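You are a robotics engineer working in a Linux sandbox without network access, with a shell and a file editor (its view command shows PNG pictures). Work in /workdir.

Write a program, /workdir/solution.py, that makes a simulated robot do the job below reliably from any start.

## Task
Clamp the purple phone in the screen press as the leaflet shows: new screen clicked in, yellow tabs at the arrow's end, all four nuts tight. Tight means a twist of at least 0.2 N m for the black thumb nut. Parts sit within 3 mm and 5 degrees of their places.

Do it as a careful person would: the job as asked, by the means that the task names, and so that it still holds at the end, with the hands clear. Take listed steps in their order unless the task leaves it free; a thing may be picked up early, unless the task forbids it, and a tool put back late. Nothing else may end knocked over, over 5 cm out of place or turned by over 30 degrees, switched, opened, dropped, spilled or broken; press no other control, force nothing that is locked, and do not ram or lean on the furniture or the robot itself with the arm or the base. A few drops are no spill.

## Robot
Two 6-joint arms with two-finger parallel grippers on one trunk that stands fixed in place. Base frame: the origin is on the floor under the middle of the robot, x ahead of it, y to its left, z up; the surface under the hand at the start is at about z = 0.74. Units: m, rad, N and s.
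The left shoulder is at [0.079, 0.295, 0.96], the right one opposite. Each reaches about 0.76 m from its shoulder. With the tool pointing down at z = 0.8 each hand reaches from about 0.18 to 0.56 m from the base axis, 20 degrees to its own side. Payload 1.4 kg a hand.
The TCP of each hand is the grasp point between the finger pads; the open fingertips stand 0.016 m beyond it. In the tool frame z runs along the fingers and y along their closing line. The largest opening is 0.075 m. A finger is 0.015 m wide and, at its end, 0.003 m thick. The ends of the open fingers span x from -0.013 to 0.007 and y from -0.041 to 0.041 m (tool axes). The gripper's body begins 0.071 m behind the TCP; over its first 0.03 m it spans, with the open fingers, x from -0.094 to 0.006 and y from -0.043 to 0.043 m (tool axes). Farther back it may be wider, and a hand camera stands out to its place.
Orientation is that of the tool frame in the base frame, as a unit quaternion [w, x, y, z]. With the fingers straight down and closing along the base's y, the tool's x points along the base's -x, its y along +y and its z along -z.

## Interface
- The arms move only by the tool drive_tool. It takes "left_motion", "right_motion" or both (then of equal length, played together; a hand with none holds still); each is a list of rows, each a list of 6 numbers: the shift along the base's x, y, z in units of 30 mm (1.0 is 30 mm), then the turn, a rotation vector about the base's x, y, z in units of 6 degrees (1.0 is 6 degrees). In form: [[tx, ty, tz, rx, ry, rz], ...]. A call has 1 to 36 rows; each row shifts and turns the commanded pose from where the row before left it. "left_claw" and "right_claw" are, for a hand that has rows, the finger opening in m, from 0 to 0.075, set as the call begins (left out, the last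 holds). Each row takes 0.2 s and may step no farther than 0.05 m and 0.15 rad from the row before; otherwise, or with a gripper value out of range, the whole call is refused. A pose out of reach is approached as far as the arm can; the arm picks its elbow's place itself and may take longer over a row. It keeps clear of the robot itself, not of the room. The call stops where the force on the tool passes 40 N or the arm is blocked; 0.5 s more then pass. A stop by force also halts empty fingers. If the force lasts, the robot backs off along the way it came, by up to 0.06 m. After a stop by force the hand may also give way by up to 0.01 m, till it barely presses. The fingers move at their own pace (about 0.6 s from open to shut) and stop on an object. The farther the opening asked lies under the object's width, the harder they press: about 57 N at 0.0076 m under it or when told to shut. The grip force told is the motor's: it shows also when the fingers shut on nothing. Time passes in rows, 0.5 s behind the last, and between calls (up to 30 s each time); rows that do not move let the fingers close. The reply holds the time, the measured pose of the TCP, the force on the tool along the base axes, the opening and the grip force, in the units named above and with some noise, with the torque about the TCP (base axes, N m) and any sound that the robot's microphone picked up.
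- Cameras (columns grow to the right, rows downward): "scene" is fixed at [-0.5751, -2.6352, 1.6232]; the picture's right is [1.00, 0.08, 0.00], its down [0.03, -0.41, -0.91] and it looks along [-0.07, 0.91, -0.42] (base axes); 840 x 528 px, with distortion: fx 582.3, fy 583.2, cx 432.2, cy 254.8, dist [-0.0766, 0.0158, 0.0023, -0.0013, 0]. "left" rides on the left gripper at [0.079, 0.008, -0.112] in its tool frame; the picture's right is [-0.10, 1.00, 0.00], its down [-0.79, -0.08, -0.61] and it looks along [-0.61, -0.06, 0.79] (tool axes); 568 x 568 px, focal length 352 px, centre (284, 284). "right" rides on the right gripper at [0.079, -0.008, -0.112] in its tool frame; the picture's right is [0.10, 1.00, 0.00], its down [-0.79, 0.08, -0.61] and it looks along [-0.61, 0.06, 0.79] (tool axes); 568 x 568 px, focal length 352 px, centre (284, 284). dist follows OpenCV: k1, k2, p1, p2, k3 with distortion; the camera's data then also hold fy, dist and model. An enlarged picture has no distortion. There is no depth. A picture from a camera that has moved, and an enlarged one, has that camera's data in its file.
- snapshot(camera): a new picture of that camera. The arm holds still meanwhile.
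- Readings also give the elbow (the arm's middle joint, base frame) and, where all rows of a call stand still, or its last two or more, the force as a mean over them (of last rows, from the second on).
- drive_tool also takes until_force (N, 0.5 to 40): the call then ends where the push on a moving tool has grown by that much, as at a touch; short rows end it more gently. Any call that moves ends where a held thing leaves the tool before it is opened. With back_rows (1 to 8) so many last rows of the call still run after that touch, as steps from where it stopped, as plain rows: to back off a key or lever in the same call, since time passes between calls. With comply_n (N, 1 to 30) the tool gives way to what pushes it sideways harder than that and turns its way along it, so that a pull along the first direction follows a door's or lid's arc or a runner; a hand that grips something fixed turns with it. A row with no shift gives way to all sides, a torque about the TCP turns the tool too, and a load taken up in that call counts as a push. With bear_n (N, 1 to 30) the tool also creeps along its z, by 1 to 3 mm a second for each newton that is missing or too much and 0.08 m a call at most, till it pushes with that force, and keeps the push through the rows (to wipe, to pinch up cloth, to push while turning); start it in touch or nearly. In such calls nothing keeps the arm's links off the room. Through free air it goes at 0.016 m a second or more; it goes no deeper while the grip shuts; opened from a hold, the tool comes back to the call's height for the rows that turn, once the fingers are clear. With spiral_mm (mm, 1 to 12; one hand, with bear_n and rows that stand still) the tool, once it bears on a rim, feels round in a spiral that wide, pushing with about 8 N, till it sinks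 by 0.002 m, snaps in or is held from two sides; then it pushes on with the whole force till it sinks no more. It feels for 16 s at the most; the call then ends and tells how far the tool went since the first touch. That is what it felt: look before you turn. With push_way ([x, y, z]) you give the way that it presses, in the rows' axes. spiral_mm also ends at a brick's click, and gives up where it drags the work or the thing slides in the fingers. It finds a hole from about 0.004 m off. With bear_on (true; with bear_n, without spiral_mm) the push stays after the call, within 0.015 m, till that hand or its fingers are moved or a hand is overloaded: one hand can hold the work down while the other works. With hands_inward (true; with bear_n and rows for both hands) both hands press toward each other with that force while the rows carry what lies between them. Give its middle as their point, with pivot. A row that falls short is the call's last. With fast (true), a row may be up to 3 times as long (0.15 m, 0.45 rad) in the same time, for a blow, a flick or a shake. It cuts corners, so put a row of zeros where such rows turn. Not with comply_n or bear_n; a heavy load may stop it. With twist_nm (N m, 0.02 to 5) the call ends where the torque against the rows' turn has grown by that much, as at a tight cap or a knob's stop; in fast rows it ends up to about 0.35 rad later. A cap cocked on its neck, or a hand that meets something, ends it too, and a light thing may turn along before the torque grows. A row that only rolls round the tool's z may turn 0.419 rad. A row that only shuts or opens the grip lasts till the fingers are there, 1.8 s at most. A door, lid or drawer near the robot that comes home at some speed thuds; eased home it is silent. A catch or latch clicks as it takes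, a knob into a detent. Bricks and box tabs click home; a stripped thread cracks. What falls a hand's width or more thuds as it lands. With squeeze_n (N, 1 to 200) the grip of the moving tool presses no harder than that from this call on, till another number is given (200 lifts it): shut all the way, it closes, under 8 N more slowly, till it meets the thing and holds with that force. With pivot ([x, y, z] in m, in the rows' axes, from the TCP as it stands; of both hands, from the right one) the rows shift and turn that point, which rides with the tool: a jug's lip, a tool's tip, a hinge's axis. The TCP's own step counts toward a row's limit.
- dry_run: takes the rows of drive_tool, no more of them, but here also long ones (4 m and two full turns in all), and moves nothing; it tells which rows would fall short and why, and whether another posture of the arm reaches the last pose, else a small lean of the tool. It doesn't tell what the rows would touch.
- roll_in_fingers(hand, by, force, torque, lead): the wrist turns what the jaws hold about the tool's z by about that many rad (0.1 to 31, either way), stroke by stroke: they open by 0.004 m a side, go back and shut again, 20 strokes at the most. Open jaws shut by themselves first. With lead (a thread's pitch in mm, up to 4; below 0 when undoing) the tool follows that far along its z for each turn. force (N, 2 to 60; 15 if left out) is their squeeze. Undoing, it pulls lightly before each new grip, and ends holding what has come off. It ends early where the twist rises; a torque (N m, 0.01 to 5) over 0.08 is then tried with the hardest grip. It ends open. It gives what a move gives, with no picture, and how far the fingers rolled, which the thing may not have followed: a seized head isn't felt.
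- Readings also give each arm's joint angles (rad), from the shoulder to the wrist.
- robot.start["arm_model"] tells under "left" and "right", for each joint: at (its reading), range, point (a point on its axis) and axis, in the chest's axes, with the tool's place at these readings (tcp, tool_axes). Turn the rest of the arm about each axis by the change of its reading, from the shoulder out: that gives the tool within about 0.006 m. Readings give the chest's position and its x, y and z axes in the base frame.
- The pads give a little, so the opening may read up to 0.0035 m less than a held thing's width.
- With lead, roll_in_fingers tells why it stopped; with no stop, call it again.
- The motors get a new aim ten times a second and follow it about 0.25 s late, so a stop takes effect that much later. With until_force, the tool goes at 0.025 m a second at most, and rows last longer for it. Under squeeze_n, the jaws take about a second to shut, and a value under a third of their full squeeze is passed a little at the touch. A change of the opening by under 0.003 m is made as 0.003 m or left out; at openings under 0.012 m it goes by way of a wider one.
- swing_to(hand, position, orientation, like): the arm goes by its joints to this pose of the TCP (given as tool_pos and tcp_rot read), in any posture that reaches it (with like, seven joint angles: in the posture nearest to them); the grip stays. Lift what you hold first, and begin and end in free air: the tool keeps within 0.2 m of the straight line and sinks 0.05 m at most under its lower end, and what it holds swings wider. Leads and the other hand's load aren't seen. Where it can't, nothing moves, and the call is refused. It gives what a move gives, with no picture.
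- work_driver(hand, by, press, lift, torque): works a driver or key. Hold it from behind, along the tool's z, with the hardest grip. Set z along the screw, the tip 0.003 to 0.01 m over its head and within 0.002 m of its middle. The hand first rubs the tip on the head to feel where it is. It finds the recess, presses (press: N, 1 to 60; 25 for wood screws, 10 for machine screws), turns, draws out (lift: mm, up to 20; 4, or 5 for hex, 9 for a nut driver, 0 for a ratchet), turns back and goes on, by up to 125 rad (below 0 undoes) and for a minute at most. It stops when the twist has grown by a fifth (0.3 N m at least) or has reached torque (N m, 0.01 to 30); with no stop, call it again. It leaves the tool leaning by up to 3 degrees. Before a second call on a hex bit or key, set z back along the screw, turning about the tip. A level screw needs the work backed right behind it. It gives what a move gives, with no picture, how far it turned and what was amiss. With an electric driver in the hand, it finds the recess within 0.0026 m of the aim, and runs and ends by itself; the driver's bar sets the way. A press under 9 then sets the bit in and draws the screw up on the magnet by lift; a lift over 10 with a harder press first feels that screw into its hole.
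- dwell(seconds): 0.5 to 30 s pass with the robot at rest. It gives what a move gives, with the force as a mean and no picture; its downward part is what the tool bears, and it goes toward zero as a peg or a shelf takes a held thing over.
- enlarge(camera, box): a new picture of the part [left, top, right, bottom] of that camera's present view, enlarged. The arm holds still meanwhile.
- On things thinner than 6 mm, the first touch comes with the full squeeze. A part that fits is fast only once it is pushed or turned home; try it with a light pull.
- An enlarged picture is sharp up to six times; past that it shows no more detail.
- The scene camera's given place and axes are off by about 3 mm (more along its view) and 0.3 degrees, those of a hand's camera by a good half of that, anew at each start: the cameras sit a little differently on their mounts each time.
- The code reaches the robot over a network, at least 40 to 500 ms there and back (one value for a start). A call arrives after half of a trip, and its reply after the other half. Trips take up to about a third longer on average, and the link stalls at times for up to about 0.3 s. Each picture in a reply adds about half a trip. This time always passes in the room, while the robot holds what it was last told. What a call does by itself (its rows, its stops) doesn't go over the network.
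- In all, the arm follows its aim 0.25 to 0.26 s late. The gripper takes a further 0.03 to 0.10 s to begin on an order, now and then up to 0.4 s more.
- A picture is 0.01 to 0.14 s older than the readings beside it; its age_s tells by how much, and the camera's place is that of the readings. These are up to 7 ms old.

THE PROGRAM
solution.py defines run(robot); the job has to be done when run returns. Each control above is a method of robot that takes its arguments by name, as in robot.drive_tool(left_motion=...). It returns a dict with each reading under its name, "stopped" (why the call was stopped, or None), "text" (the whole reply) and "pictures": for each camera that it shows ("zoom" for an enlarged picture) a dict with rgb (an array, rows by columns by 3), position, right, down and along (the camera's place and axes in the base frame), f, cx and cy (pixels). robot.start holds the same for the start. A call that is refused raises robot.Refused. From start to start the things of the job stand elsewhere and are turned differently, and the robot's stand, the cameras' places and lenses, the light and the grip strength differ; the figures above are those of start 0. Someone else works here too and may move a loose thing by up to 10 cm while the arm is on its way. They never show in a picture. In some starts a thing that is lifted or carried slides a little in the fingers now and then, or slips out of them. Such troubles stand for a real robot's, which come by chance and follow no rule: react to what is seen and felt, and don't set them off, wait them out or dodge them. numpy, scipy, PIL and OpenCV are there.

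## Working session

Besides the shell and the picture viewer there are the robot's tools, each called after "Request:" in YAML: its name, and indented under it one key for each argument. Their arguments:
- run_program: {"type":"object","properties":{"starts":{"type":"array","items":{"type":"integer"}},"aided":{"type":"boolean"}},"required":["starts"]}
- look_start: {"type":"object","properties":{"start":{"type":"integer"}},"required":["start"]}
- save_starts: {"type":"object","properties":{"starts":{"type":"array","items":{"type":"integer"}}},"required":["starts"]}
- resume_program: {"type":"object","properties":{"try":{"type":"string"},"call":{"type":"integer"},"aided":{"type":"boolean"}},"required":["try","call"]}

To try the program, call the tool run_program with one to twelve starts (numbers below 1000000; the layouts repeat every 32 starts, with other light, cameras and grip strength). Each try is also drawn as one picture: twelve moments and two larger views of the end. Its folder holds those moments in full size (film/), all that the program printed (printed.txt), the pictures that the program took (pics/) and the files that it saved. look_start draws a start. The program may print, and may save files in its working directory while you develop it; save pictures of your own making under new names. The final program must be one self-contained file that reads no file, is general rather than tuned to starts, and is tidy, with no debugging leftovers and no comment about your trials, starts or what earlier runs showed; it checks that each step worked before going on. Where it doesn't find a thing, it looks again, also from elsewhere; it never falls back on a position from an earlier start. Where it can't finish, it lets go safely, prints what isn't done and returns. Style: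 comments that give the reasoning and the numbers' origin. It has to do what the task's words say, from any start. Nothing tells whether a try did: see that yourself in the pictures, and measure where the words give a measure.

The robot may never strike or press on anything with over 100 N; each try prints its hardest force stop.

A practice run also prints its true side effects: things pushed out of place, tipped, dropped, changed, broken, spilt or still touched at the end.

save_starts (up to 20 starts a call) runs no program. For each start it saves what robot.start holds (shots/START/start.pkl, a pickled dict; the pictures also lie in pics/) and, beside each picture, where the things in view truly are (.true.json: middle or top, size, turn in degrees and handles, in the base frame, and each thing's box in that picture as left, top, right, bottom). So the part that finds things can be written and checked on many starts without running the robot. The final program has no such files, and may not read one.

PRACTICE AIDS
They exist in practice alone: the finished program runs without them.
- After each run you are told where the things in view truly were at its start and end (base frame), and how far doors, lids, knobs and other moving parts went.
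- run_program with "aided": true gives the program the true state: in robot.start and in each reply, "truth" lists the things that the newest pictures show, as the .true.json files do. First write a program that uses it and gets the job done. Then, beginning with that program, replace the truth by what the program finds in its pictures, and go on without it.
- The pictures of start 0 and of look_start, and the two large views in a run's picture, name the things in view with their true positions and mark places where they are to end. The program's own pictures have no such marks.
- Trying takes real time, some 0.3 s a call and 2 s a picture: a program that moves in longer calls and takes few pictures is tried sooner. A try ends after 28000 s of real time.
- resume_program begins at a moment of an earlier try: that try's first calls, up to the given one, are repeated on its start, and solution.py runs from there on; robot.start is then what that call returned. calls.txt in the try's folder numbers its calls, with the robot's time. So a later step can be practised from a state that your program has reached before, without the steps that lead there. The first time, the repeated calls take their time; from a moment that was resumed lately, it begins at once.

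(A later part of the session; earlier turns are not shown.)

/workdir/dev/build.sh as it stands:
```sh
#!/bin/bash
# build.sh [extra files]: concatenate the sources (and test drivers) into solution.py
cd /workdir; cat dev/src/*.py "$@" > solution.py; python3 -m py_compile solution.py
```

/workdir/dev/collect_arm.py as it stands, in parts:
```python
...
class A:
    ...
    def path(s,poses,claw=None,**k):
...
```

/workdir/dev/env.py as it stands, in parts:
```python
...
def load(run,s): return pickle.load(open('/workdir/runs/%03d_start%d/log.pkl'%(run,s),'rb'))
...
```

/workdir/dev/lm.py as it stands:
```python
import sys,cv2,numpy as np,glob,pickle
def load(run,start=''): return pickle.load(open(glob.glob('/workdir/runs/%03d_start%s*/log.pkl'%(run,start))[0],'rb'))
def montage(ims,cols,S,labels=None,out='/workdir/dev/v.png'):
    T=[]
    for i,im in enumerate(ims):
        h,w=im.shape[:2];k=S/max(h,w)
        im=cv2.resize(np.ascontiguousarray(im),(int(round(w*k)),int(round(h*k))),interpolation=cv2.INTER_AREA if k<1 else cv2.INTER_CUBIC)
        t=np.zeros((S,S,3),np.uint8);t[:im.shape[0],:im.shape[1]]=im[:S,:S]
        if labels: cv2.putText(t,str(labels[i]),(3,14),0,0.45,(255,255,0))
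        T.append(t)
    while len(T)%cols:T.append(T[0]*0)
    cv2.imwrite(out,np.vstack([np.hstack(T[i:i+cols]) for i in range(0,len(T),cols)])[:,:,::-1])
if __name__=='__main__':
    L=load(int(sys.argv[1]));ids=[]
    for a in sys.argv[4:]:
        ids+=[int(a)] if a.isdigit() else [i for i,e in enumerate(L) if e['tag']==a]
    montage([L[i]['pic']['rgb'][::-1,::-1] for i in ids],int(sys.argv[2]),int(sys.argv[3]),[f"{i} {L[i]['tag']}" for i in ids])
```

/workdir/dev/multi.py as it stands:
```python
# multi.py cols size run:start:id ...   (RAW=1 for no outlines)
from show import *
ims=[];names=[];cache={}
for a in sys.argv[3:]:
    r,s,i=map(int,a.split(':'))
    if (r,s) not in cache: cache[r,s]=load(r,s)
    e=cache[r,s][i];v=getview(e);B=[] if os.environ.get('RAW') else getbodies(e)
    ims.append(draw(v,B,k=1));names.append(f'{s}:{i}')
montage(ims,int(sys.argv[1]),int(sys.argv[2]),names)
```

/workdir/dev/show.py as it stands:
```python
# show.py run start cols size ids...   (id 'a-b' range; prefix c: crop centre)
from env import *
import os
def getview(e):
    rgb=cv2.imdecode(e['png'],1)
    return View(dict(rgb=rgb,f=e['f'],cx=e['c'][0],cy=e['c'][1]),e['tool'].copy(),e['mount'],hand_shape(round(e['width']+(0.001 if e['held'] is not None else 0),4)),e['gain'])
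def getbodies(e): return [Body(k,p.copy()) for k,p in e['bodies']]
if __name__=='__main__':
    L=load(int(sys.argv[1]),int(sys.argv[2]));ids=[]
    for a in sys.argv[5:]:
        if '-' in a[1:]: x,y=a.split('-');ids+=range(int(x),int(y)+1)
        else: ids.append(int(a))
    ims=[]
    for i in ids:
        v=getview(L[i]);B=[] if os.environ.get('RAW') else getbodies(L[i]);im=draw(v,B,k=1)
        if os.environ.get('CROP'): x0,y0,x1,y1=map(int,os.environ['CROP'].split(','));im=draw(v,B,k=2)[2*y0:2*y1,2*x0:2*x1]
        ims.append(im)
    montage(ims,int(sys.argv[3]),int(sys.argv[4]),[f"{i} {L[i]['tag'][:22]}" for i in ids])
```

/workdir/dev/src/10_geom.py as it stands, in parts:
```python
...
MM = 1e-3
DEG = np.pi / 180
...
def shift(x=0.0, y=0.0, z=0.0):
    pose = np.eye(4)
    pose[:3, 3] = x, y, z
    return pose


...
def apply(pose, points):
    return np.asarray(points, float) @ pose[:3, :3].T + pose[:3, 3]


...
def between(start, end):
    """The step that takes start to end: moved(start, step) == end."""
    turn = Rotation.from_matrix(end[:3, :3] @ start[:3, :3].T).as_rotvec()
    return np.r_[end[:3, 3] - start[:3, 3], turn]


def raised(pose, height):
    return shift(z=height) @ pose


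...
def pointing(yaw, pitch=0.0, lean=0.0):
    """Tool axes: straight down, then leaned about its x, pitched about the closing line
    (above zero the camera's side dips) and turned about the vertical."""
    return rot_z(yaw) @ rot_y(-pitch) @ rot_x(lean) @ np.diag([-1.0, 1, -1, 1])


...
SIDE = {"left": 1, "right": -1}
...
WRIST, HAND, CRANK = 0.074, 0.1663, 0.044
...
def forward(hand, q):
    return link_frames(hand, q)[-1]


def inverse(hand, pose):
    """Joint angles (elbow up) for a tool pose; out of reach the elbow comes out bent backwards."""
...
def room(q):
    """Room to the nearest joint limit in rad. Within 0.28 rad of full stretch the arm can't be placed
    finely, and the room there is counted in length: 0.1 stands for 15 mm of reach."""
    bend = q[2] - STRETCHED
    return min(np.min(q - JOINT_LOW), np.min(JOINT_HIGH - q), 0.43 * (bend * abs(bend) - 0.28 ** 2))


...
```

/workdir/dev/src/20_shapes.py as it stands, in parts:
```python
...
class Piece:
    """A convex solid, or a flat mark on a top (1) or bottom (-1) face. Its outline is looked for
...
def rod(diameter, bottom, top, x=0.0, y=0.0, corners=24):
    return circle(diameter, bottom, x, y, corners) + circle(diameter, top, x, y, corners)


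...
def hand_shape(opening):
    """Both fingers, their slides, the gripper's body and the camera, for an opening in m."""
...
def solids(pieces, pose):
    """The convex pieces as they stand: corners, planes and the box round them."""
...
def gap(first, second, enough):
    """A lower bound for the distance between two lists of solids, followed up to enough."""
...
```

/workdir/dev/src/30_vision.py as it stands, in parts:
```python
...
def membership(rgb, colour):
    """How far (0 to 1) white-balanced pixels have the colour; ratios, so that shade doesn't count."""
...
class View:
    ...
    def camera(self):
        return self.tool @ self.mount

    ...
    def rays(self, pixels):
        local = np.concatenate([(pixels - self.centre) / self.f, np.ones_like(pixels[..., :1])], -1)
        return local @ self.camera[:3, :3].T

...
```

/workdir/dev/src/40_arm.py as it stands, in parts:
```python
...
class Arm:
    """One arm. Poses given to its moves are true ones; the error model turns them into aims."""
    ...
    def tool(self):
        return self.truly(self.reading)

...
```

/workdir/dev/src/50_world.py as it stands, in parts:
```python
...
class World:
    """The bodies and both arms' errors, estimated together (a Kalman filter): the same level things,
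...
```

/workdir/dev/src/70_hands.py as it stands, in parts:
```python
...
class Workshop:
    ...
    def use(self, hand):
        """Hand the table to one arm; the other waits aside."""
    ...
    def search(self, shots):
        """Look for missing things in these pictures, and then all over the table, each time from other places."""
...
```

```bash
cd /workdir/dev; cat seg.sh; ./seg.sh 040_start21 257 292 170 | head -70; ./seg.sh 040_start26 224 256 170 | head -50
```

```text
#!/bin/bash
# seg.sh dir firstcall lastcall : compact log between two calls
awk -v a=$2 -v b=$3 '{ if (match($0,/call [0-9]+/)) c=substr($0,RSTART+5,RLENGTH-5)+0; if (c>=a && c<=b) print }' /workdir/runs/$1/v.txt | sed -E 's/ +/ /g; s/\[ /[/g; s/ t [0-9]+ glance<glance//; s/pic //; s/0\.([0-9]{2})\b/.\1/g; s/stopped stopped//' | tr '\n' '|' | sed -E 's/\| \[/\n[/g; s/\| ?/; /g' | cut -c1-${4:-330}
echo
 [68 call 257]; tool [-0.1 0.1 -1.2 0. 0. -0. ] base:.68 stop:.81 stop:.83 pad:.98; misfit pad [1.6 0.1] [1.5 0.6 -0. 0.1 -0.2 0. ]; sits pad True .98; == saved pad at ca
[69 call 262]; tool [-0.7 -0.2 -1.3 -0. 0.3 0. ] bar:.98 plate:.93; grip right .07 -> 0.0701 0.2 F [0.1 -0.2 1.1]; settle right [0.2 0. -0.2 0. 0.1 -0.1] F [-0.8 -0.3 1. 
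[70 call 269]; tool [0.5 -0.7 -2.2 0.2 -0.1 -0.1] bar:.93; trouble 269 lost sight of the plate; grip right 0.075 -> 0.075 0.1 F [-1.8 -0.9 -0.8]
[71 call 274 t 580 pictures_round<find_again]
[72 call 276 t 582 pictures_round<find_again]
[73 call 278 t 584 pictures_round<find_again]; searched; found plate [(array([648.6, -53.2, 752. ]), 0)]; misfit plate [299.9 -26.5] [86.4 -277.2 -27. 0.3 -0.5 -14.5]; mi
[74 call 281]; tool [-0.1 -0.2 -0.1 0. 0. -0. ] bar:.99 plate:.90; grip right .07 -> 0.071 0.1 F [0.5 -0.2 0.4]; settle right [0.7 0.3 -0.1 0.2 -0.5 -0.1] F [6.2 3.2 -2.2
[75 call 290]; tool [0.1 0.2 -0.9 0.1 -0.1 -0. ] bar:.94; trouble 290 lost sight of the plate; grip right 0.075 -> 0.075 0.0 F [4.4 3. -1.4]; 

 [65 call 224]; tool [0.5 0.3 0.2 0.2 -0.2 -0.1] pad:.96 base:.81 bar:.87 stop:.63 stop:.96 bar:.91; misfit pad [0.7 -0.3] [0.5 0.4 -0.4 0.1 0. -0.1]; sits pad True .96; 
[66 call 229]; tool [-0.9 1.1 -0.4 -0. 0.1 0.1] bar:.91 plate:.94; grip right .07 -> 0.0696 0.2 F [-1. 0.2 1.2]; settle right [0.5 0.3 0.6 -0.2 -0.1 -0.1] F [4.2 2. 1.4];
[67 call 239]; tool [-0. -0.6 -2.2 0. 0.1 -0.1] bar:.88; trouble 239 lost sight of the plate; grip right 0.075 -> 0.0746 0.1 F [6.1 3.7 -1.3]
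[68 call 243 t 495 pictures_round<find_again]
[69 call 245 t 497 pictures_round<find_again]
[70 call 247 t 499 pictures_round<find_again]; searched; found plate [(array([639.5, -134.3, 751.8]), 0)]; misfit plate [380.4 -26.9] [83.1 -234.9 -27.1 0.2 0.2 177. ]; m
[71 call 250]; tool [0.3 0.6 0.1 -0.1 -0.2 0.2] bar:.71 stop:.78 bar:.94 plate:.93; settle right [0.9 0.5 1.4 0. 0. -0.2] F [2.7 1. 0.7]
[72 call 253]; tool [0.7 -0.8 -0.4 -0.1 -0.1 -0. ] bar:.89 stop:.90 bar:.96; trouble 253 lost sight of the plate; grip right 0.075 -> 0.0746 0.1 F [1.5 1.2 0.4]; 
```

```bash
cd /workdir/dev; grep -A7 "pic 69 " ../runs/040_start21/v.txt | cut -c1-200;  grep -B2 -A4 "pic 71 " ../runs/040_start26/v.txt | cut -c1-200; python3 multi.py 3 500 40:21:69 40:21:70 40:21:72 40:26:67 40:26:71 40:26:72
```

```text
  [pic 69 call 262 t 555 glance<glance]
   tool [-0.7 -0.2 -1.3 -0.   0.3  0. ] bar:0.98 plate:0.93
  grip right 0.07 -> 0.0701 0.2 F [ 0.1 -0.2  1.1]
  settle right [ 0.2  0.  -0.2  0.   0.1 -0.1] F [-0.8 -0.3  1. ]
bear 4 {} z 776.0 F [5.8 3.2 6. ] t 570
  [pic 70 call 269 t 572 glance<glance]
   tool [ 0.5 -0.7 -2.2  0.2 -0.1 -0.1] bar:0.93
trouble 269 lost sight of the plate
plan plate right 6.4 yaw -0 pitch 50 lean 0 tip [-20.    0.    5.3] skew to [556.3 100.6 778.9]
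plan plate X
  [pic 71 call 250 t 506 glance<glance]
   tool [ 0.3  0.6  0.1 -0.1 -0.2  0.2] bar:0.71 stop:0.78 bar:0.94 plate:0.93
  settle right [ 0.9  0.5  1.4  0.   0.  -0.2] F [2.7 1.  0.7]
  [pic 72 call 253 t 511 glance<glance]
   tool [ 0.7 -0.8 -0.4 -0.1 -0.1 -0. ] bar:0.89 stop:0.90 bar:0.96
```

View /workdir/dev/v.png

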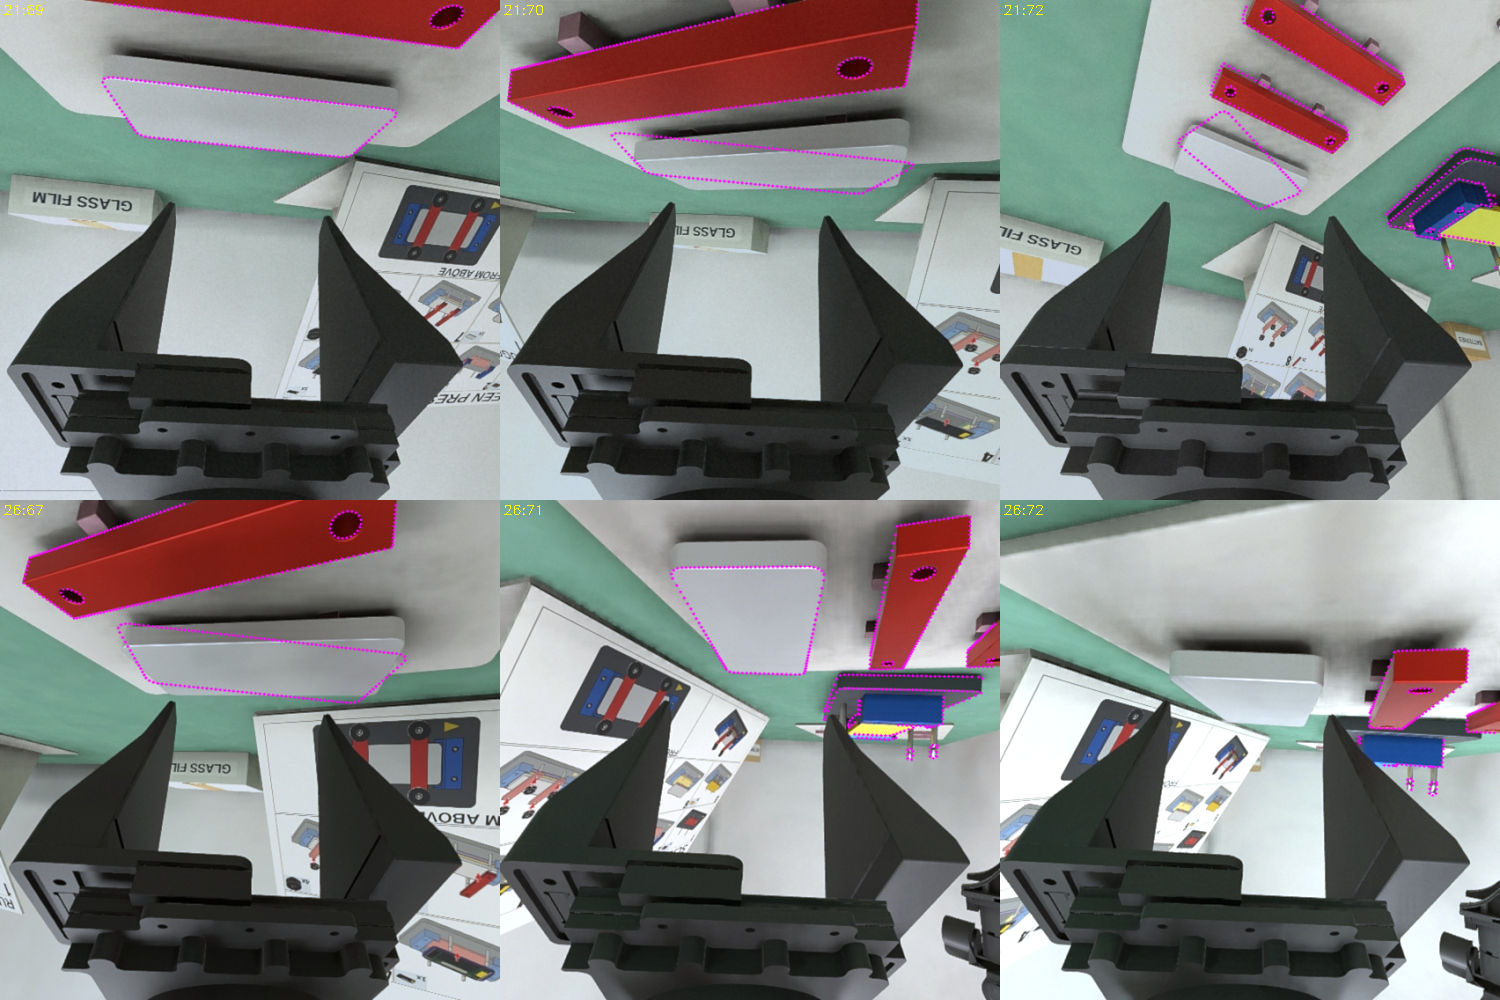

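```bash
cd /workdir/dev; ./seg.sh 040_start15 270 295 260 | head -12; ./seg.sh 040_start8 264 335 300 | head -40; ./seg.sh 040_start2 141 165 300
```

```text
 [80 call 271]; tool [0. 0. 0. 0. 0. 0.] 
[81 call 272 t 529 sight_nut<f]; nut True [228.4 22.4 744.7] 1 .92; settle left [-0.1 0. -0.9 0.1 -0.1 -0.2] F [-1.2 -0.2 -0.6]
[82 call 276]; tool [0. 0. 0. 0. 0. 0.] 
[83 call 277 t 538 sight_nut<f]; nut False [228.4 22.4 744.7] 1 .92; trouble 277 lost sight of the nut; grip left 0.0494 -> 0.0493 0.1 F [-0.1 -0.9 0.2]
[84 call 282 t 545 pictures_round<find_again]
[85 call 284 t 546 pictures_round<find_again]
[86 call 286 t 548 pictures_round<find_again]; searched; found nut [(array([227.4, 25.8, 751.8]), 0), (array([271.8, -68.3, 740. ]), 0), (array([214.2, -57. , 740. ]), 0), (array([310.8, -216.5, 740. ]), 0)]; misfit nut [362.9 -51.5] [-298.1 -206.8 -51.5 0.3 -
[87 call 289]; tool [0. 0. 0. 0. 0. 0.] 
[88 call 290 t 562 sight_nut<f]; nut True [228. 23. 744.2] 0 .95; settle left [0.4 -0.3 -0. -0.2 0.2 0.1] F [-0.5 -0.2 -1.7]
[89 call 292]; tool [0. 0. 0. 0. 0. 0.] 
[90 call 293 t 565 sight_nut<f]; nut False [228. 23. 744.2] 0 .95; trouble 293 lost sight of the nut; grip left 0.0489 -> 0.0491 0.0 F [0.2 -0.3 -2. ]; 

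 [82 call 266]; tool [0.5 0.9 0.3 0.1 -0.1 0.1] base:.61 bar:.57 stop:.88
[83 call 267 t 554 sight_nut<f]; nut True [230.6 115.2 741.4] 0 .91; settle left [-0.3 0.6 -0.7 -0.1 -0. -0.2] F [-0.5 1.7 -0.1]
[84 call 270]; tool [-0.1 0. -0.1 0. 0. -0. ] base:.51 stop:.89
[85 call 271 t 562 sight_nut<f]; nut True [230.4 115. 741.7] 1 .89; settle left [0. 0.5 -0.4 0.1 0.1 0. ] F [1.3 -0.9 -2.5]; grip left 0.0 -> 0.025 23.7 F [0. 0.1 -0.2]
[86 call 276]; tool [0.1 -0. 0.1 0. -0. -0. ] stop:.88 held 1.00 [-0.6 -0.1 0.3 -0.1 0.9 -0. ]; take nut True
[87 call 280]; tool [0.6 -0.2 1.6 0. -0.2 0. ] base:.89 bar:.67 bar:.66 stop:.72 stop:.91 plate:.98 held 1.00 [0. -0. 0. -0. 0. 0.]; settle left [-0. 0.1 -1.8 -0. 0.1 0.1] F [2.4 -0.9 -1.6]
[88 call 283]; tool [0.3 0.4 0. -0. -0. 0.1] base:.73 bar:.67 bar:.76 stop:.80 stop:.93 plate:.98 held .97 [0. -0. 0. -0. 0. 0.]; misfit nut [0.8 -1.8] [0.5 0.7 -1.8 -0.1 0.1 0.2]; settle left [0.3 0.5 -0.5 0.1 -0. 0. ] F [2. -1. 0.2]
[89 call 289]; tool [0.4 0.5 0.7 -0. -0.1 0.1] base:.76 bar:.70 bar:.98 stop:.79 stop:.96 plate:.98 held .94 [0. -0. 0. -0. 0. 0.]; misfit nut [1.4 0.3] [0.7 1.2 0.3 0. -0.1 0.1]; settle left [-0.2 -0.2 0. -0.1 -0.1 0. ] F [-0.5 -0.6 -0.8]
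[90 call 293]; tool [0.5 0.1 0.6 -0.1 -0.1 0. ] base:.76 bar:.71 bar:.95 stop:.77 stop:.96 plate:1.00 held 1.00 [0. -0. 0. -0. 0. 0.]; misfit nut [0.6 0.7] [0.6 -0.1 0.7 -0.1 -0.2 0.1]; bear 3 {} z 825.0 F [-0.7 -0.7 5. ] t 616
[91 call 295]; tool [0.2 -0.5 0.8 -0. -0.1 -0. ] base:.91 bar:.68 bar:.97 stop:.81 stop:.98 plate:1.00 held .69 [0. -0. 0. -0. 0. 0.]; misfit nut [0.3 0.1] [0.2 -0.2 0.1 0.1 -0.4 0.1]; put True; grip left 0.032 -> 0.032 0.0 F [-0.7 0.1 0.2]
[92 call 298]; tool [0.4 0.5 -0.1 0. -0.1 0.1] base:.90 bar:.70 bar:.97 stop:.88 stop:1.00 plate:1.00 nut:.89; misfit nut [0.2 -0.2] [0.1 -0.1 -0.2 0.4 0.2 -0. ]; sits nut True .89; misfit nut [282.8 -64.2] [-173.6 -223.1 -64.2 0.3 0.3 166.9]; misfit nut [282.8 -64.2] [-173.6 -223.1 -64.2 0.3 0.2 15
[93 call 301]; tool [0.3 -0.3 -0. -0. -0. -0.1] base:.76 stop:.91
[94 call 302 t 629 sight_nut<f]; nut True [274.4 75.5 754.6] 89 .97; take nut False; plan nut left 3.4 yaw -0 pitch 50 lean 0 tip [2.9 -0. 6.8] to [265. 160. 740.]; call 303 drive_tool stopped ["left hand out of reach, approached as far as the arm can: row 16 (row 16: the arm would meet the robot's 
[95 call 304]; tool [-0.2 0.3 -0.2 0.1 0. -0. ] base:.96
[96 call 305 t 635 sight_nut<f]; nut True [274.2 75.4 754.6] 92 0.8; call 306 drive_tool stopped ["left hand out of reach, approached as far as the arm can: row 1 (row 1: the arm would meet the robot's body; short by 0.002 m and 0.105 rad)"]; settle left [5.7 32.4 17.1 -28.3 8.8 46.3] F [1.1 -1.7 -1
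[97 call 307]; tool [-0.1 0.1 -0.1 0. 0. 0. ] base:.96
[98 call 308 t 637 sight_nut<f]; nut True [274.7 74.1 751.8] 93 .81; call 309 drive_tool stopped ["left hand out of reach, approached as far as the arm can: row 1 (row 1: the arm would meet the robot's body; short by 0.003 m and 0.105 rad)"]; settle left [5.5 33.8 42.5 -29. 9.9 45.9] F [0.9 -1.6 -1.
[99 call 316 t 653 pictures_round<find_again]
[100 call 318 t 655 pictures_round<find_again]
[101 call 320 t 657 pictures_round<find_again]; searched; found nut [(array([273.6, 75.6, 752.9]), 89), (array([248.2, -69. , 740. ]), 0), (array([361.7, -153.5, 740. ]), 0)]; plan nut left 3.4 yaw -0 pitch 50 lean 0 tip [2.9 -0. 6.8] to [265. 160. 740.]; call 321 drive_tool stopped ["left hand out 
[102 call 323]; tool [-0.3 0.4 -0.3 0.1 0.1 0. ] base:.98
[103 call 324 t 674 sight_nut<f]; nut True [273.9 75.8 755.1] 88 .87; call 325 drive_tool stopped ["left hand out of reach, approached as far as the arm can: row 1 (row 1: the arm would meet the robot's body; short by 0.008 m and 0.105 rad)"]; settle left [9.6 -1.6 64.8 -17.4 11.7 34.1] F [-0.3 -1.4
[104 call 326]; tool [-0.1 0.3 -0.2 0.1 0. 0. ] base:.98
[105 call 327 t 676 sight_nut<f]; nut True [274. 75.7 755.6] 88 .87; call 328 drive_tool stopped ["left hand out of reach, approached as far as the arm can: row 1 (row 1: the arm would meet the robot's body; short by 0.009 m and 0.087 rad)"]; settle left [9.3 -1.4 86.4 -17.4 11.6 34.1] F [0.6 -1.7 0
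[106 call 335 t 691 pictures_round<find_again]; 

 [45 call 143]; tool [1. -0.8 1.3 0. -0.3 -0.2] screen:1.00 pad:1.00; settle left [0.1 0.1 -0.6 0.2 -0. 0.1] F [-4.5 -2.4 2. ]
[46 call 145]; tool [0.2 0.2 0. 0. -0.1 0. ] screen:1.00 pad:1.00; settle left [-0. -0.2 -1.1 0.1 -0.1 -0.1] F [-2.6 -2.1 -0.4]; grip left 0.0 -> 0.0536 13.6 F [5. 3. 1.8]
[47 call 151]; tool [0.3 -0.6 0.1 -0. -0. -0.1] pad:1.00 held .97 [-0.4 -0.1 0.4 -0. 0.3 -0.1]; take screen True; call 152 drive_tool  in row 36 (left hand): the held thing left the tool; the commanded pose is now the []; trouble 152 lost sight of the screen; misfit screen [12. 65.1] [-1.6 8.2 64.7 
[48 call 156 t 300 pictures_round<find_again]
[49 call 158 t 302 pictures_round<find_again]
[50 call 160 t 304 pictures_round<find_again]
[51 call 162 t 308 survey_pictures<search]
[52 call 164 t 310 survey_pictures<search]; 
```

```bash
cd /workdir/dev; python3 multi.py 3 500 40:15:81 40:15:83 40:8:96 40:2:48 40:2:49 40:2:50; grep "FORCE\|force on\|call 31[0-4]" ../runs/040_start8/v.txt | cut -c1-300; ./seg.sh 040_start13 179 225 330
```

```text
  call 312 drive_tool stopped  ["left hand out of reach, approached as far as the arm can: row 1 (row 1: the arm would meet the robot's body; short by 0.003 m and 0.0 rad)"]
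  call 314 drive_tool stopped stopped in row 3 (left hand): the arm was blocked (arm near the robot's body); the command []
 [54 call 183]; tool [-0.6 0.1 -1.6 -0.1 0.2 0. ] bar:.99 bar:.97 plate:.89; settle right [0.6 0.3 0.6 -0.1 -0.1 -0.1] F [0.8 -0.6 -1.7]
[55 call 187]; tool [0.6 -0.1 -0.1 0. -0.1 0. ] bar:.93 bar:.97; trouble 187 lost sight of the plate; grip right 0.075 -> 0.0747 0.1 F [-3.1 0.1 -0.9]
[56 call 191 t 439 pictures_round<find_again]
[57 call 193 t 442 pictures_round<find_again]
[58 call 195 t 445 pictures_round<find_again]; searched; found plate [(array([585.9, -135.1, 754.7]), 4)]; misfit plate [436.9 -20.2] [38.7 -304.3 -24.1 4.1 -4. -163.1]; misfit plate [320.3 -20.6] [38.7 -304.3 -24.1 -2.4 -3.3 16.8]; plan plate right 4.4 yaw -0 pitch 50 lean 0 tip [-20. 0. 5.3] to [547.2 169.1 778.8]; plan plate 
[59 call 198]; tool [-0.3 -0.1 0.5 -0. 0. 0. ] bar:.98 bar:.97 plate:.93; settle right [-0. -0.1 -0.3 0.1 0.1 -0.1] F [-3.9 -0.4 0.2]
[60 call 200]; caught up plate [3.7 0.7 0. -0. 0. 0.1]; tool [-1.5 -0.1 -0.1 -0.1 0.3 0.1] bar:.98 bar:.94 plate:.74; settle right [0.9 -0.1 1. 0.1 -0.1 -0.1] F [4.2 0.6 -0.3]; grip right 0.0 -> 0.0562 52.4 F [5.8 0.3 1.1]; call 203 drive_tool  in row 5 (right hand): the force on the tool passed its limit at 40 N (the reading []
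[61 call 204]; tool [1.5 0.9 6.1 0.2 -0.5 0. ] bar:.83 bar:.96 held .85 [-1.3 0.1 0.3 -0.3 -0.1 0.2]; take plate True
[62 call 208]; tool [-0.1 -2.2 -2.2 -0.4 0.2 -0. ] base:.58 held .96 [0. 0. 0. 0. -0. 0.]; settle right [0.6 0.2 0.2 -0.1 0.1 0. ] F [2.1 2.3 -1. ]
[63 call 216]; tool [0. 0. 0. 0. 0. 0.] held .99 [0. -0. 0. 0. -0. 0.]; misfit plate [0.7 0.3] [0.6 0.2 0.2 -0.1 0.1 0. ]; bear 3 {} z 761.0 F [1.3 0.9 5.4] t 500
[64 call 218]; tool [0. 0. 0. 0. 0. 0.] held .96 [-0. -0. -0. 0. 0. 0.]; misfit plate [2.5 3. ] [0.3 2.4 2.2 0.5 0.4 -0.1]; put True; grip right 0.064 -> 0.0642 0.2 F [-3.6 -4.9 2. ]; misfit plate [282.8 -38.5] [-191.9 7.5 -38.8 -0.3 -0.3 -159.7]; misfit plate [214.7 -38.5] [-191.9 7.5 -38.8 0.2 -0.2 20.3]; plan plate left 0.0 y
[65 call 224]; tool [0.1 1. -0.4 0.1 -0.1 0.1] base:.85 plate:1.00; settle left [-0.8 -0.8 -2.3 -0.2 0.3 -0. ] F [-1.5 1.2 0.4]; 
```

View /workdir/dev/v.png

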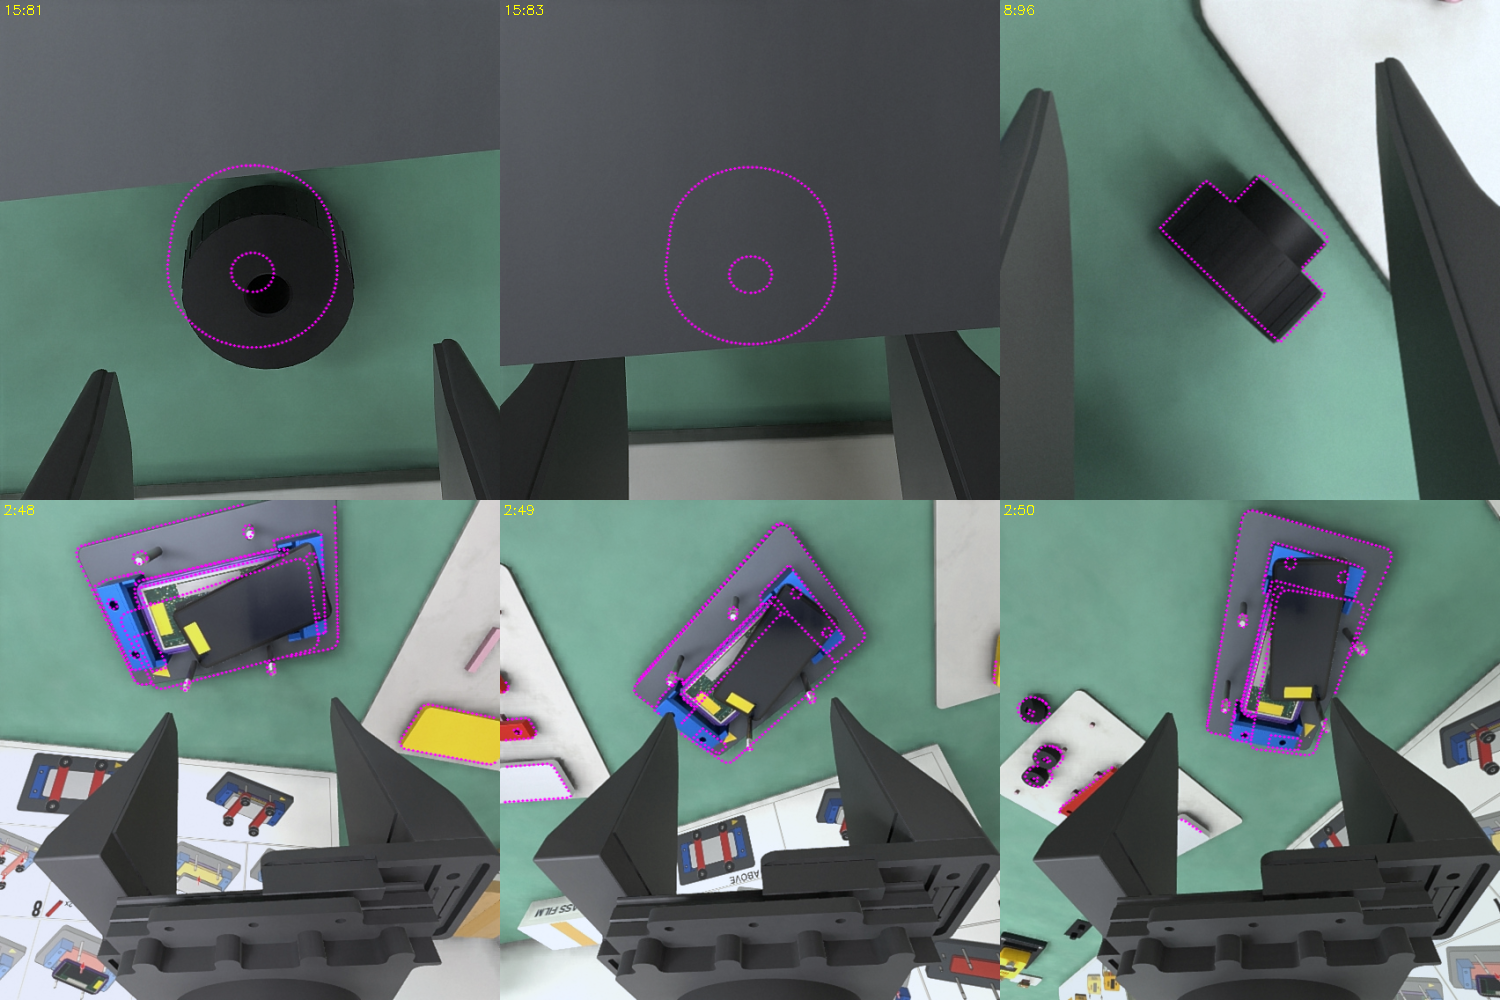

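```bash
cd /workdir/dev; RAW=1 python3 multi.py 3 500 40:15:80 40:15:82 40:8:95; cp v.png v1.png; python3 - <<'E'
from show import *
for r,s,i in((40,15,80),(40,15,82),(40,8,95),(40,8,97),(40,8,104)):
    e=load(r,s)[i];v=getview(e);print(s,i,e['hand'],'tcp',v.tool[:3,3]/MM,'cam',v.camera[:3,3]/MM,'wrist',apply(v.tool,[-CRANK,0,-HAND])/MM,e['reply'][e['hand']+'_joint angles'],e['reply'][e['hand']+'_elbow'])
a=cv2.imread('v1.png');b=cv2.imread('/workdir/start0/pics/000_scene.png');print(b.shape)
b=cv2.resize(b[60:460,380:780],(700,700),interpolation=cv2.INTER_CUBIC)
out=np.zeros((1200,1500,3),np.uint8);out[:500]=a[:500,:1500];out[500:,:700]=b;cv2.imwrite('v.png',out)
E
```

```text
15 80 left tcp [224.96  23.89 812.32] cam [146.76  30.95 926.07] wrist [270.39  21.27 978.22] [0.913, 0.492, 0.0, 1.92, 0.791, 1.564, 0.932] [0.1491, 0.1849, 1.1931]
15 82 left tcp [226.33  22.65 782.79] cam [146.96  32.44 895.52] wrist [270.04  24.03 949.16] [0.909, 0.55, 0.0, 1.974, 0.656, 1.559, 0.929] [0.1572, 0.1749, 1.1849]
8 95 left tcp [262.65 105.08 802.54] cam [252.27 155.04 930.96] wrist [177.53  43.7  938.84] [1.136, 0.396, 0.0, 2.285, 0.428, 2.016, -0.934] [0.111, 0.1901, 1.204]
8 97 left tcp [262.71 105.07 802.59] cam [252.3  155.08 930.99] wrist [177.57  43.73 938.91] [1.136, 0.394, 0.0, 2.285, 0.428, 2.016, -0.934] [0.111, 0.1901, 1.204]
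8 104 left tcp [266.72  72.2  851.67] cam [280.01 108.54 984.33] wrist [178.13  21.17 990.02] [1.166, 0.316, 0.0, 2.122, 0.684, 1.965, -1.204] [0.1, 0.206, 1.2111]
(528, 840, 3)
```

View /workdir/dev/v.png

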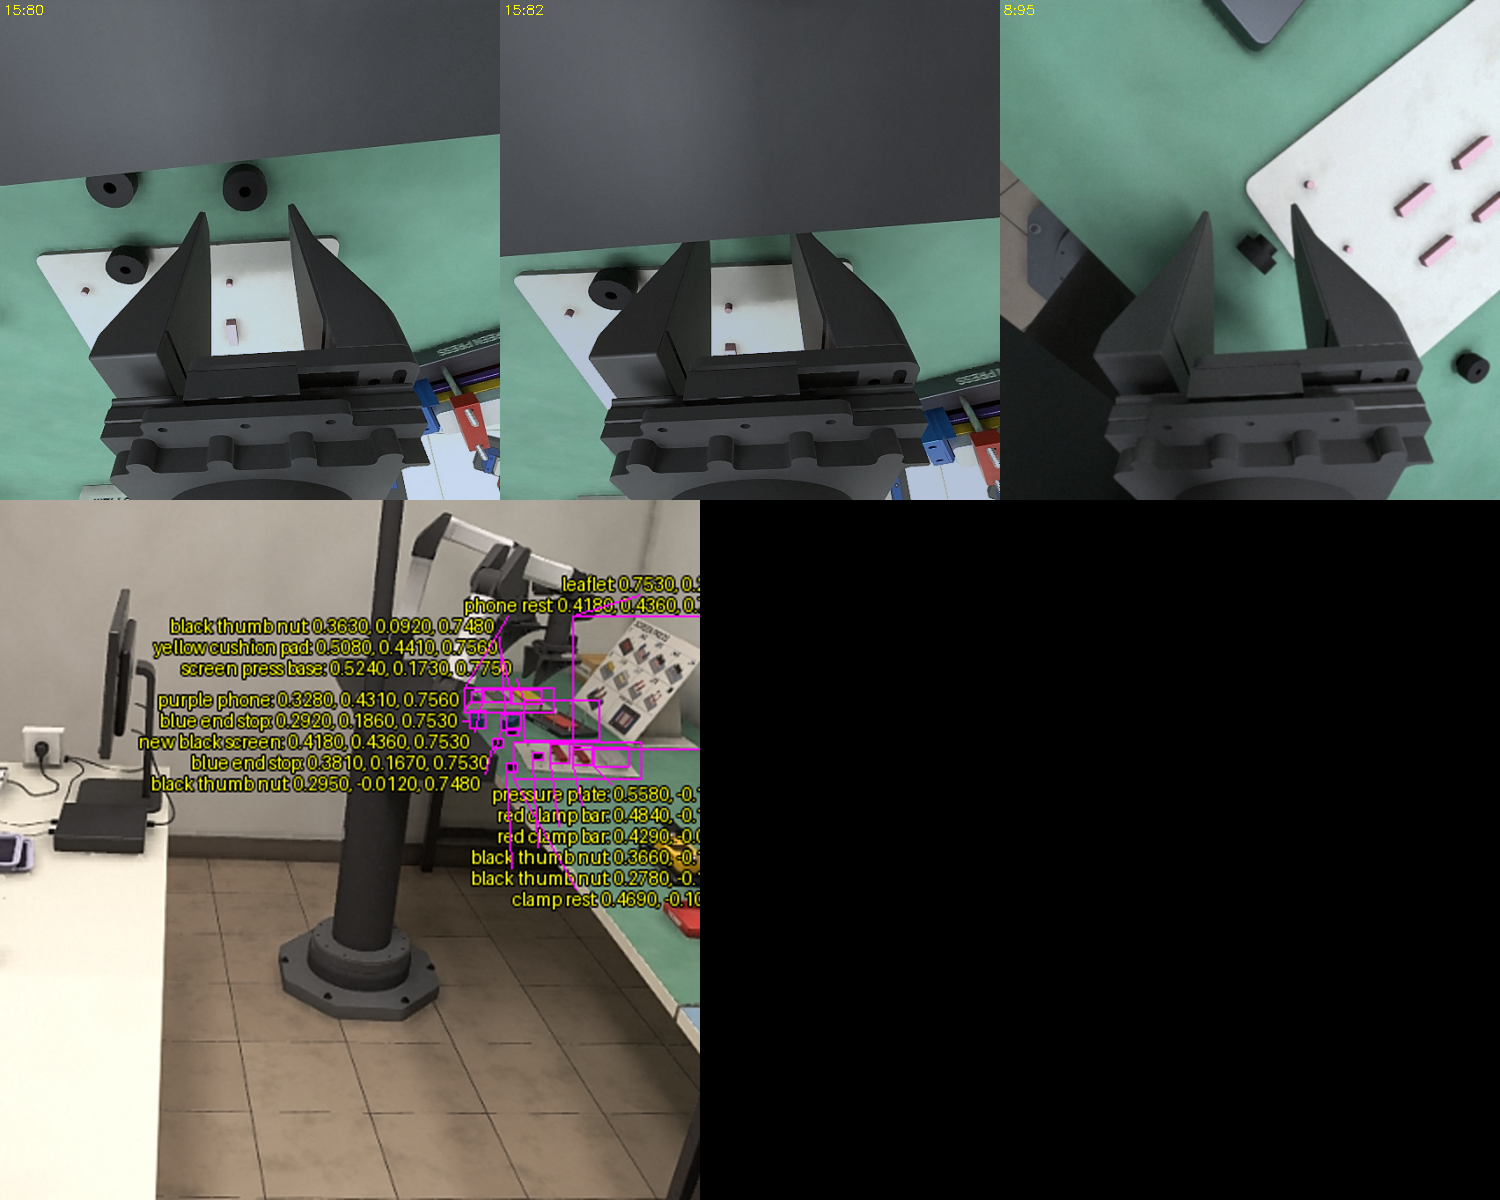

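```bash
cd /workdir/dev; python3 - <<'E'
from show import *
L=load(40,15);P=[]
for i in (80,82):
    v=getview(L[i]);g=membership(v.rgb,'green')
    for u in (20,200,500):
        r=np.argmax(g[:,u]>0.5) if i==80 or u>400 else None
        if r is not None:
            ray=v.rays(np.array([u,float(r)]));print(i,u,r,v.camera[:3,3]/MM,ray[0]/-ray[2],ray[1]/-ray[2])
E
cat > d17.py <<'E'
def run(robot):
    w=World();arms={h:Arm(robot,h,w) for h in SIDE};rng=np.random.default_rng(0);out=[];t0=time.time()
    for n in range(900):
        h='left' if n%3 else 'right';a=arms[h]
        while True:
            p=shift(rng.uniform(.17,.33),SIDE[h]*rng.uniform(-.15,.5),rng.uniform(.76,.88))@pointing(rng.uniform(-np.pi,np.pi),rng.uniform(-30,50)*DEG)
            if room(inverse(h,p))>0.05: break
        q0,q1=inverse(h,a.aim),inverse(h,p);path=[a.aim]+[raised(forward(h,q0+(q1-q0)*k/4),0.1*(k>1)) for k in range(1,5)]+[p]
        rows=[np.r_[s[:3]/.03,s[3:]/(6*DEG)].tolist() for s in [between(x,y) for x,y in zip(path,path[1:])]]
        try: r=robot.dry_run(**{h+'_motion':rows})
        except Exception as e: print(e);continue
        out.append((h,p,r['text']))
        if n<6: print(r.keys(),r['text'][:500])
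    print(time.time()-t0);pickle.dump(out,open('probe.pkl','wb'))
E
./build.sh dev/dbg.py dev/d17.py
```

```text
80 20 208 [146.76  30.95 926.07] 0.3798876051498475 -0.8223367120747301
80 200 190 [146.76  30.95 926.07] 0.3829197398413499 -0.26971932621364014
80 500 158 [146.76  30.95 926.07] 0.38185771881818453 0.5953890642365884
82 500 251 [146.96  32.44 895.52] 0.7067019771993972 0.6497545055081427
```

Request:
run_program:
  starts: [30]

```text
start 30: the program ran to its end; ended at 429 s after 900 calls; force stops 0; side effects: none; picture: runs/041_start30/film.png
truly, at the start (base frame, m): screen press base middle [0.6, 0.057, 0.775], turned -4.0 degrees; purple phone middle [0.466, 0.343, 0.756], turned -83.0 degrees; yellow cushion pad middle [0.644, 0.365, 0.756], turned -83.0 degrees; pressure plate middle [0.658, -0.21, 0.757], turned -95.0 degrees; blue end stop middle [0.449, 0.16, 0.753], turned 170.0 degrees; red clamp bar middle [0.583, -0.204, 0.757], turned -95.0 degrees; blue end stop middle [0.413, 0.04, 0.753], turned -55.0 degrees; red clamp bar middle [0.528, -0.199, 0.757], turned -95.0 degrees; new black screen middle [0.555, 0.354, 0.753], turned -83.0 degrees; black thumb nut middle [0.385, -0.034, 0.748], turned -6.0 degrees; black thumb nut middle [0.451, -0.029, 0.748], turned -21.0 degrees; black thumb nut middle [0.384, -0.146, 0.748], turned -37.0 degrees; black thumb nut middle [0.529, -0.292, 0.753], turned 51.0 degrees; clamp rest middle [0.568, -0.202, 0.746], turned -95.0 degrees; phone rest middle [0.555, 0.354, 0.746], turned -83.0 degrees
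truly, at the end (base frame, m): screen press base middle [0.6, 0.057, 0.775], turned -4.0 degrees; purple phone middle [0.466, 0.343, 0.756], turned -83.0 degrees; yellow cushion pad middle [0.644, 0.365, 0.756], turned -83.0 degrees; pressure plate middle [0.658, -0.21, 0.757], turned -95.0 degrees; blue end stop middle [0.449, 0.16, 0.753], turned 170.0 degrees; red clamp bar middle [0.583, -0.204, 0.757], turned -95.0 degrees; blue end stop middle [0.413, 0.04, 0.753], turned -55.0 degrees; red clamp bar middle [0.528, -0.199, 0.757], turned -95.0 degrees; new black screen middle [0.555, 0.354, 0.753], turned -83.0 degrees; black thumb nut middle [0.385, -0.034, 0.748], turned -6.0 degrees; black thumb nut middle [0.451, -0.029, 0.748], turned -21.0 degrees; black thumb nut middle [0.384, -0.146, 0.748], turned -37.0 degrees; black thumb nut middle [0.529, -0.292, 0.753], turned 51.0 degrees; clamp rest middle [0.568, -0.202, 0.746], turned -95.0 degrees; phone rest middle [0.555, 0.354, 0.746], turned -83.0 degrees
dict_keys(['stopped', 'text', 'every row is in reach', 'pictures']) every row is in reach
dict_keys(['stopped', 'text', 'left hand would fall short', 'pictures']) left hand would fall short: row 5 (row 5: the arm would meet the robot's body; short by 0.05 m and 0.0 rad; no clear posture reaches the last pose from here)
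dict_keys(['stopped', 'text', 'every row is in reach', 'pictures']) every row is in reach
dict_keys(['stopped', 'text', 'every row is in reach', 'pictures']) every row is in reach
dict_keys(['stopped', 'text', 'every row is in reach', 'pictures']) every row is in reach
dict_keys(['stopped', 'text', 'left hand would fall short', 'pictures']) left hand would fall short: row 2, 3, 4 (row 2: joint 4 at its end (1 is at the shoulder); short by 0.018 m and 0.087 rad; another posture of the arm reaches the last pose)
154.45633053779602
```

```bash
cd /workdir/dev; cat > t35.py <<'E'
from env import *
import re,collections
P=pickle.load(open('/workdir/runs/041_start30/probe.pkl','rb'))
D=[]
for h,p,t in P:
    if t.startswith('every'): D.append((h,p,0))
    elif re.search(r"short: row 5 \(row 5: the arm would meet the robot's body",t): D.append((h,p,1))
print(collections.Counter(re.sub(r'[\d.]+','#',t)[:90] for _,_,t in P).most_common(8),len(D),sum(d[2] for d in D))
import itertools
y=np.array([d[2] for d in D])
def pts(h,p):
    S=[s[0] for s in solids(hand_shape(.075),p)]
    S.append(apply(p,np.array(rod(70,-240,-150,-44))*MM))
    return S
PT=[solids(hand_shape(.075),p) for h,p,_ in D]
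best=[]
for X,Z1,Z0,Y in itertools.product((.15,.16,.17,.18,.19),(.84,.86,.88,.9,.92,.96),(.5,.8),(.3,.4,.6)):
    box=solids([Piece([[x,yy,z] for x in(-100,X*1e3) for yy in(-Y*1e3,Y*1e3) for z in(Z0*1e3,Z1*1e3)])],np.eye(4))
    g=np.array([gap(s,box,.05) for s in PT])
    e=min((((g<m)!=y).sum(),m) for m in np.arange(-.01,.04,.004))
    best.append((e,X,Z1,Z0,Y))
print(sorted(best)[:8])
E
python3 t35.py
```

```text
[('every row is in reach', 513), ("left hand would fall short: row # (row #: the arm would meet the robot's body; short by # ", 161), ("right hand would fall short: row # (row #: the arm would meet the robot's body; short by #", 71), ('left hand would fall short: row #, #, #, # (row #: joint # at its end (# is at the shoulde', 29), ('left hand would fall short: row #, # (row #: the arm would meet the other arm; short by # ', 24), ("left hand would fall short: row #, # (row #: the arm would meet the robot's body; short by", 23), ('left hand would fall short: row #, #, # (row #: joint # at its end (# is at the shoulder);', 17), ('right hand would fall short: row #, #, # (row #: joint # at its end (# is at the shoulder)', 15)] 745 232
[((np.int64(64), np.float64(0.006)), 0.16, 0.84, 0.5, 0.4), ((np.int64(64), np.float64(0.006)), 0.16, 0.84, 0.8, 0.4), ((np.int64(69), np.float64(0.006)), 0.16, 0.84, 0.5, 0.6), ((np.int64(69), np.float64(0.006)), 0.16, 0.84, 0.8, 0.6), ((np.int64(69), np.float64(0.01)), 0.15, 0.84, 0.5, 0.4), ((np.int64(69), np.float64(0.01)), 0.15, 0.84, 0.8, 0.4), ((np.int64(72), np.float64(-0.01)), 0.17, 0.86, 0.8, 0.4), ((np.int64(73), np.float64(-0.01)), 0.17, 0.86, 0.5, 0.4)]
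```

```bash
cd /workdir/dev; cat > t36.py <<'E'
exec(open('t35.py').read().split('PT=')[0])
import matplotlib;matplotlib.use('Agg');import matplotlib.pyplot as plt
fig,ax=plt.subplots(2,3,figsize=(15,9))
for k,pt in enumerate(([0,0,-.07],[.09,0,-.12],[-CRANK,0,-HAND])):
    Q=np.array([apply(p,pt)*[1,SIDE[h],1] for h,p,_ in D])
    ax[0,k].scatter(Q[:,0],Q[:,2],c=np.where(y,'r','g'),s=8);ax[1,k].scatter(Q[:,0],Q[:,1],c=np.where(y,'r','g'),s=8);ax[0,k].set_title(str(pt))
plt.tight_layout();plt.savefig('v.png',dpi=80)
E
python3 t36.py 2>&1 | tail -1 | cut -c1-200
```

```text
ModuleNotFoundError: No module named 'matplotlib'
```

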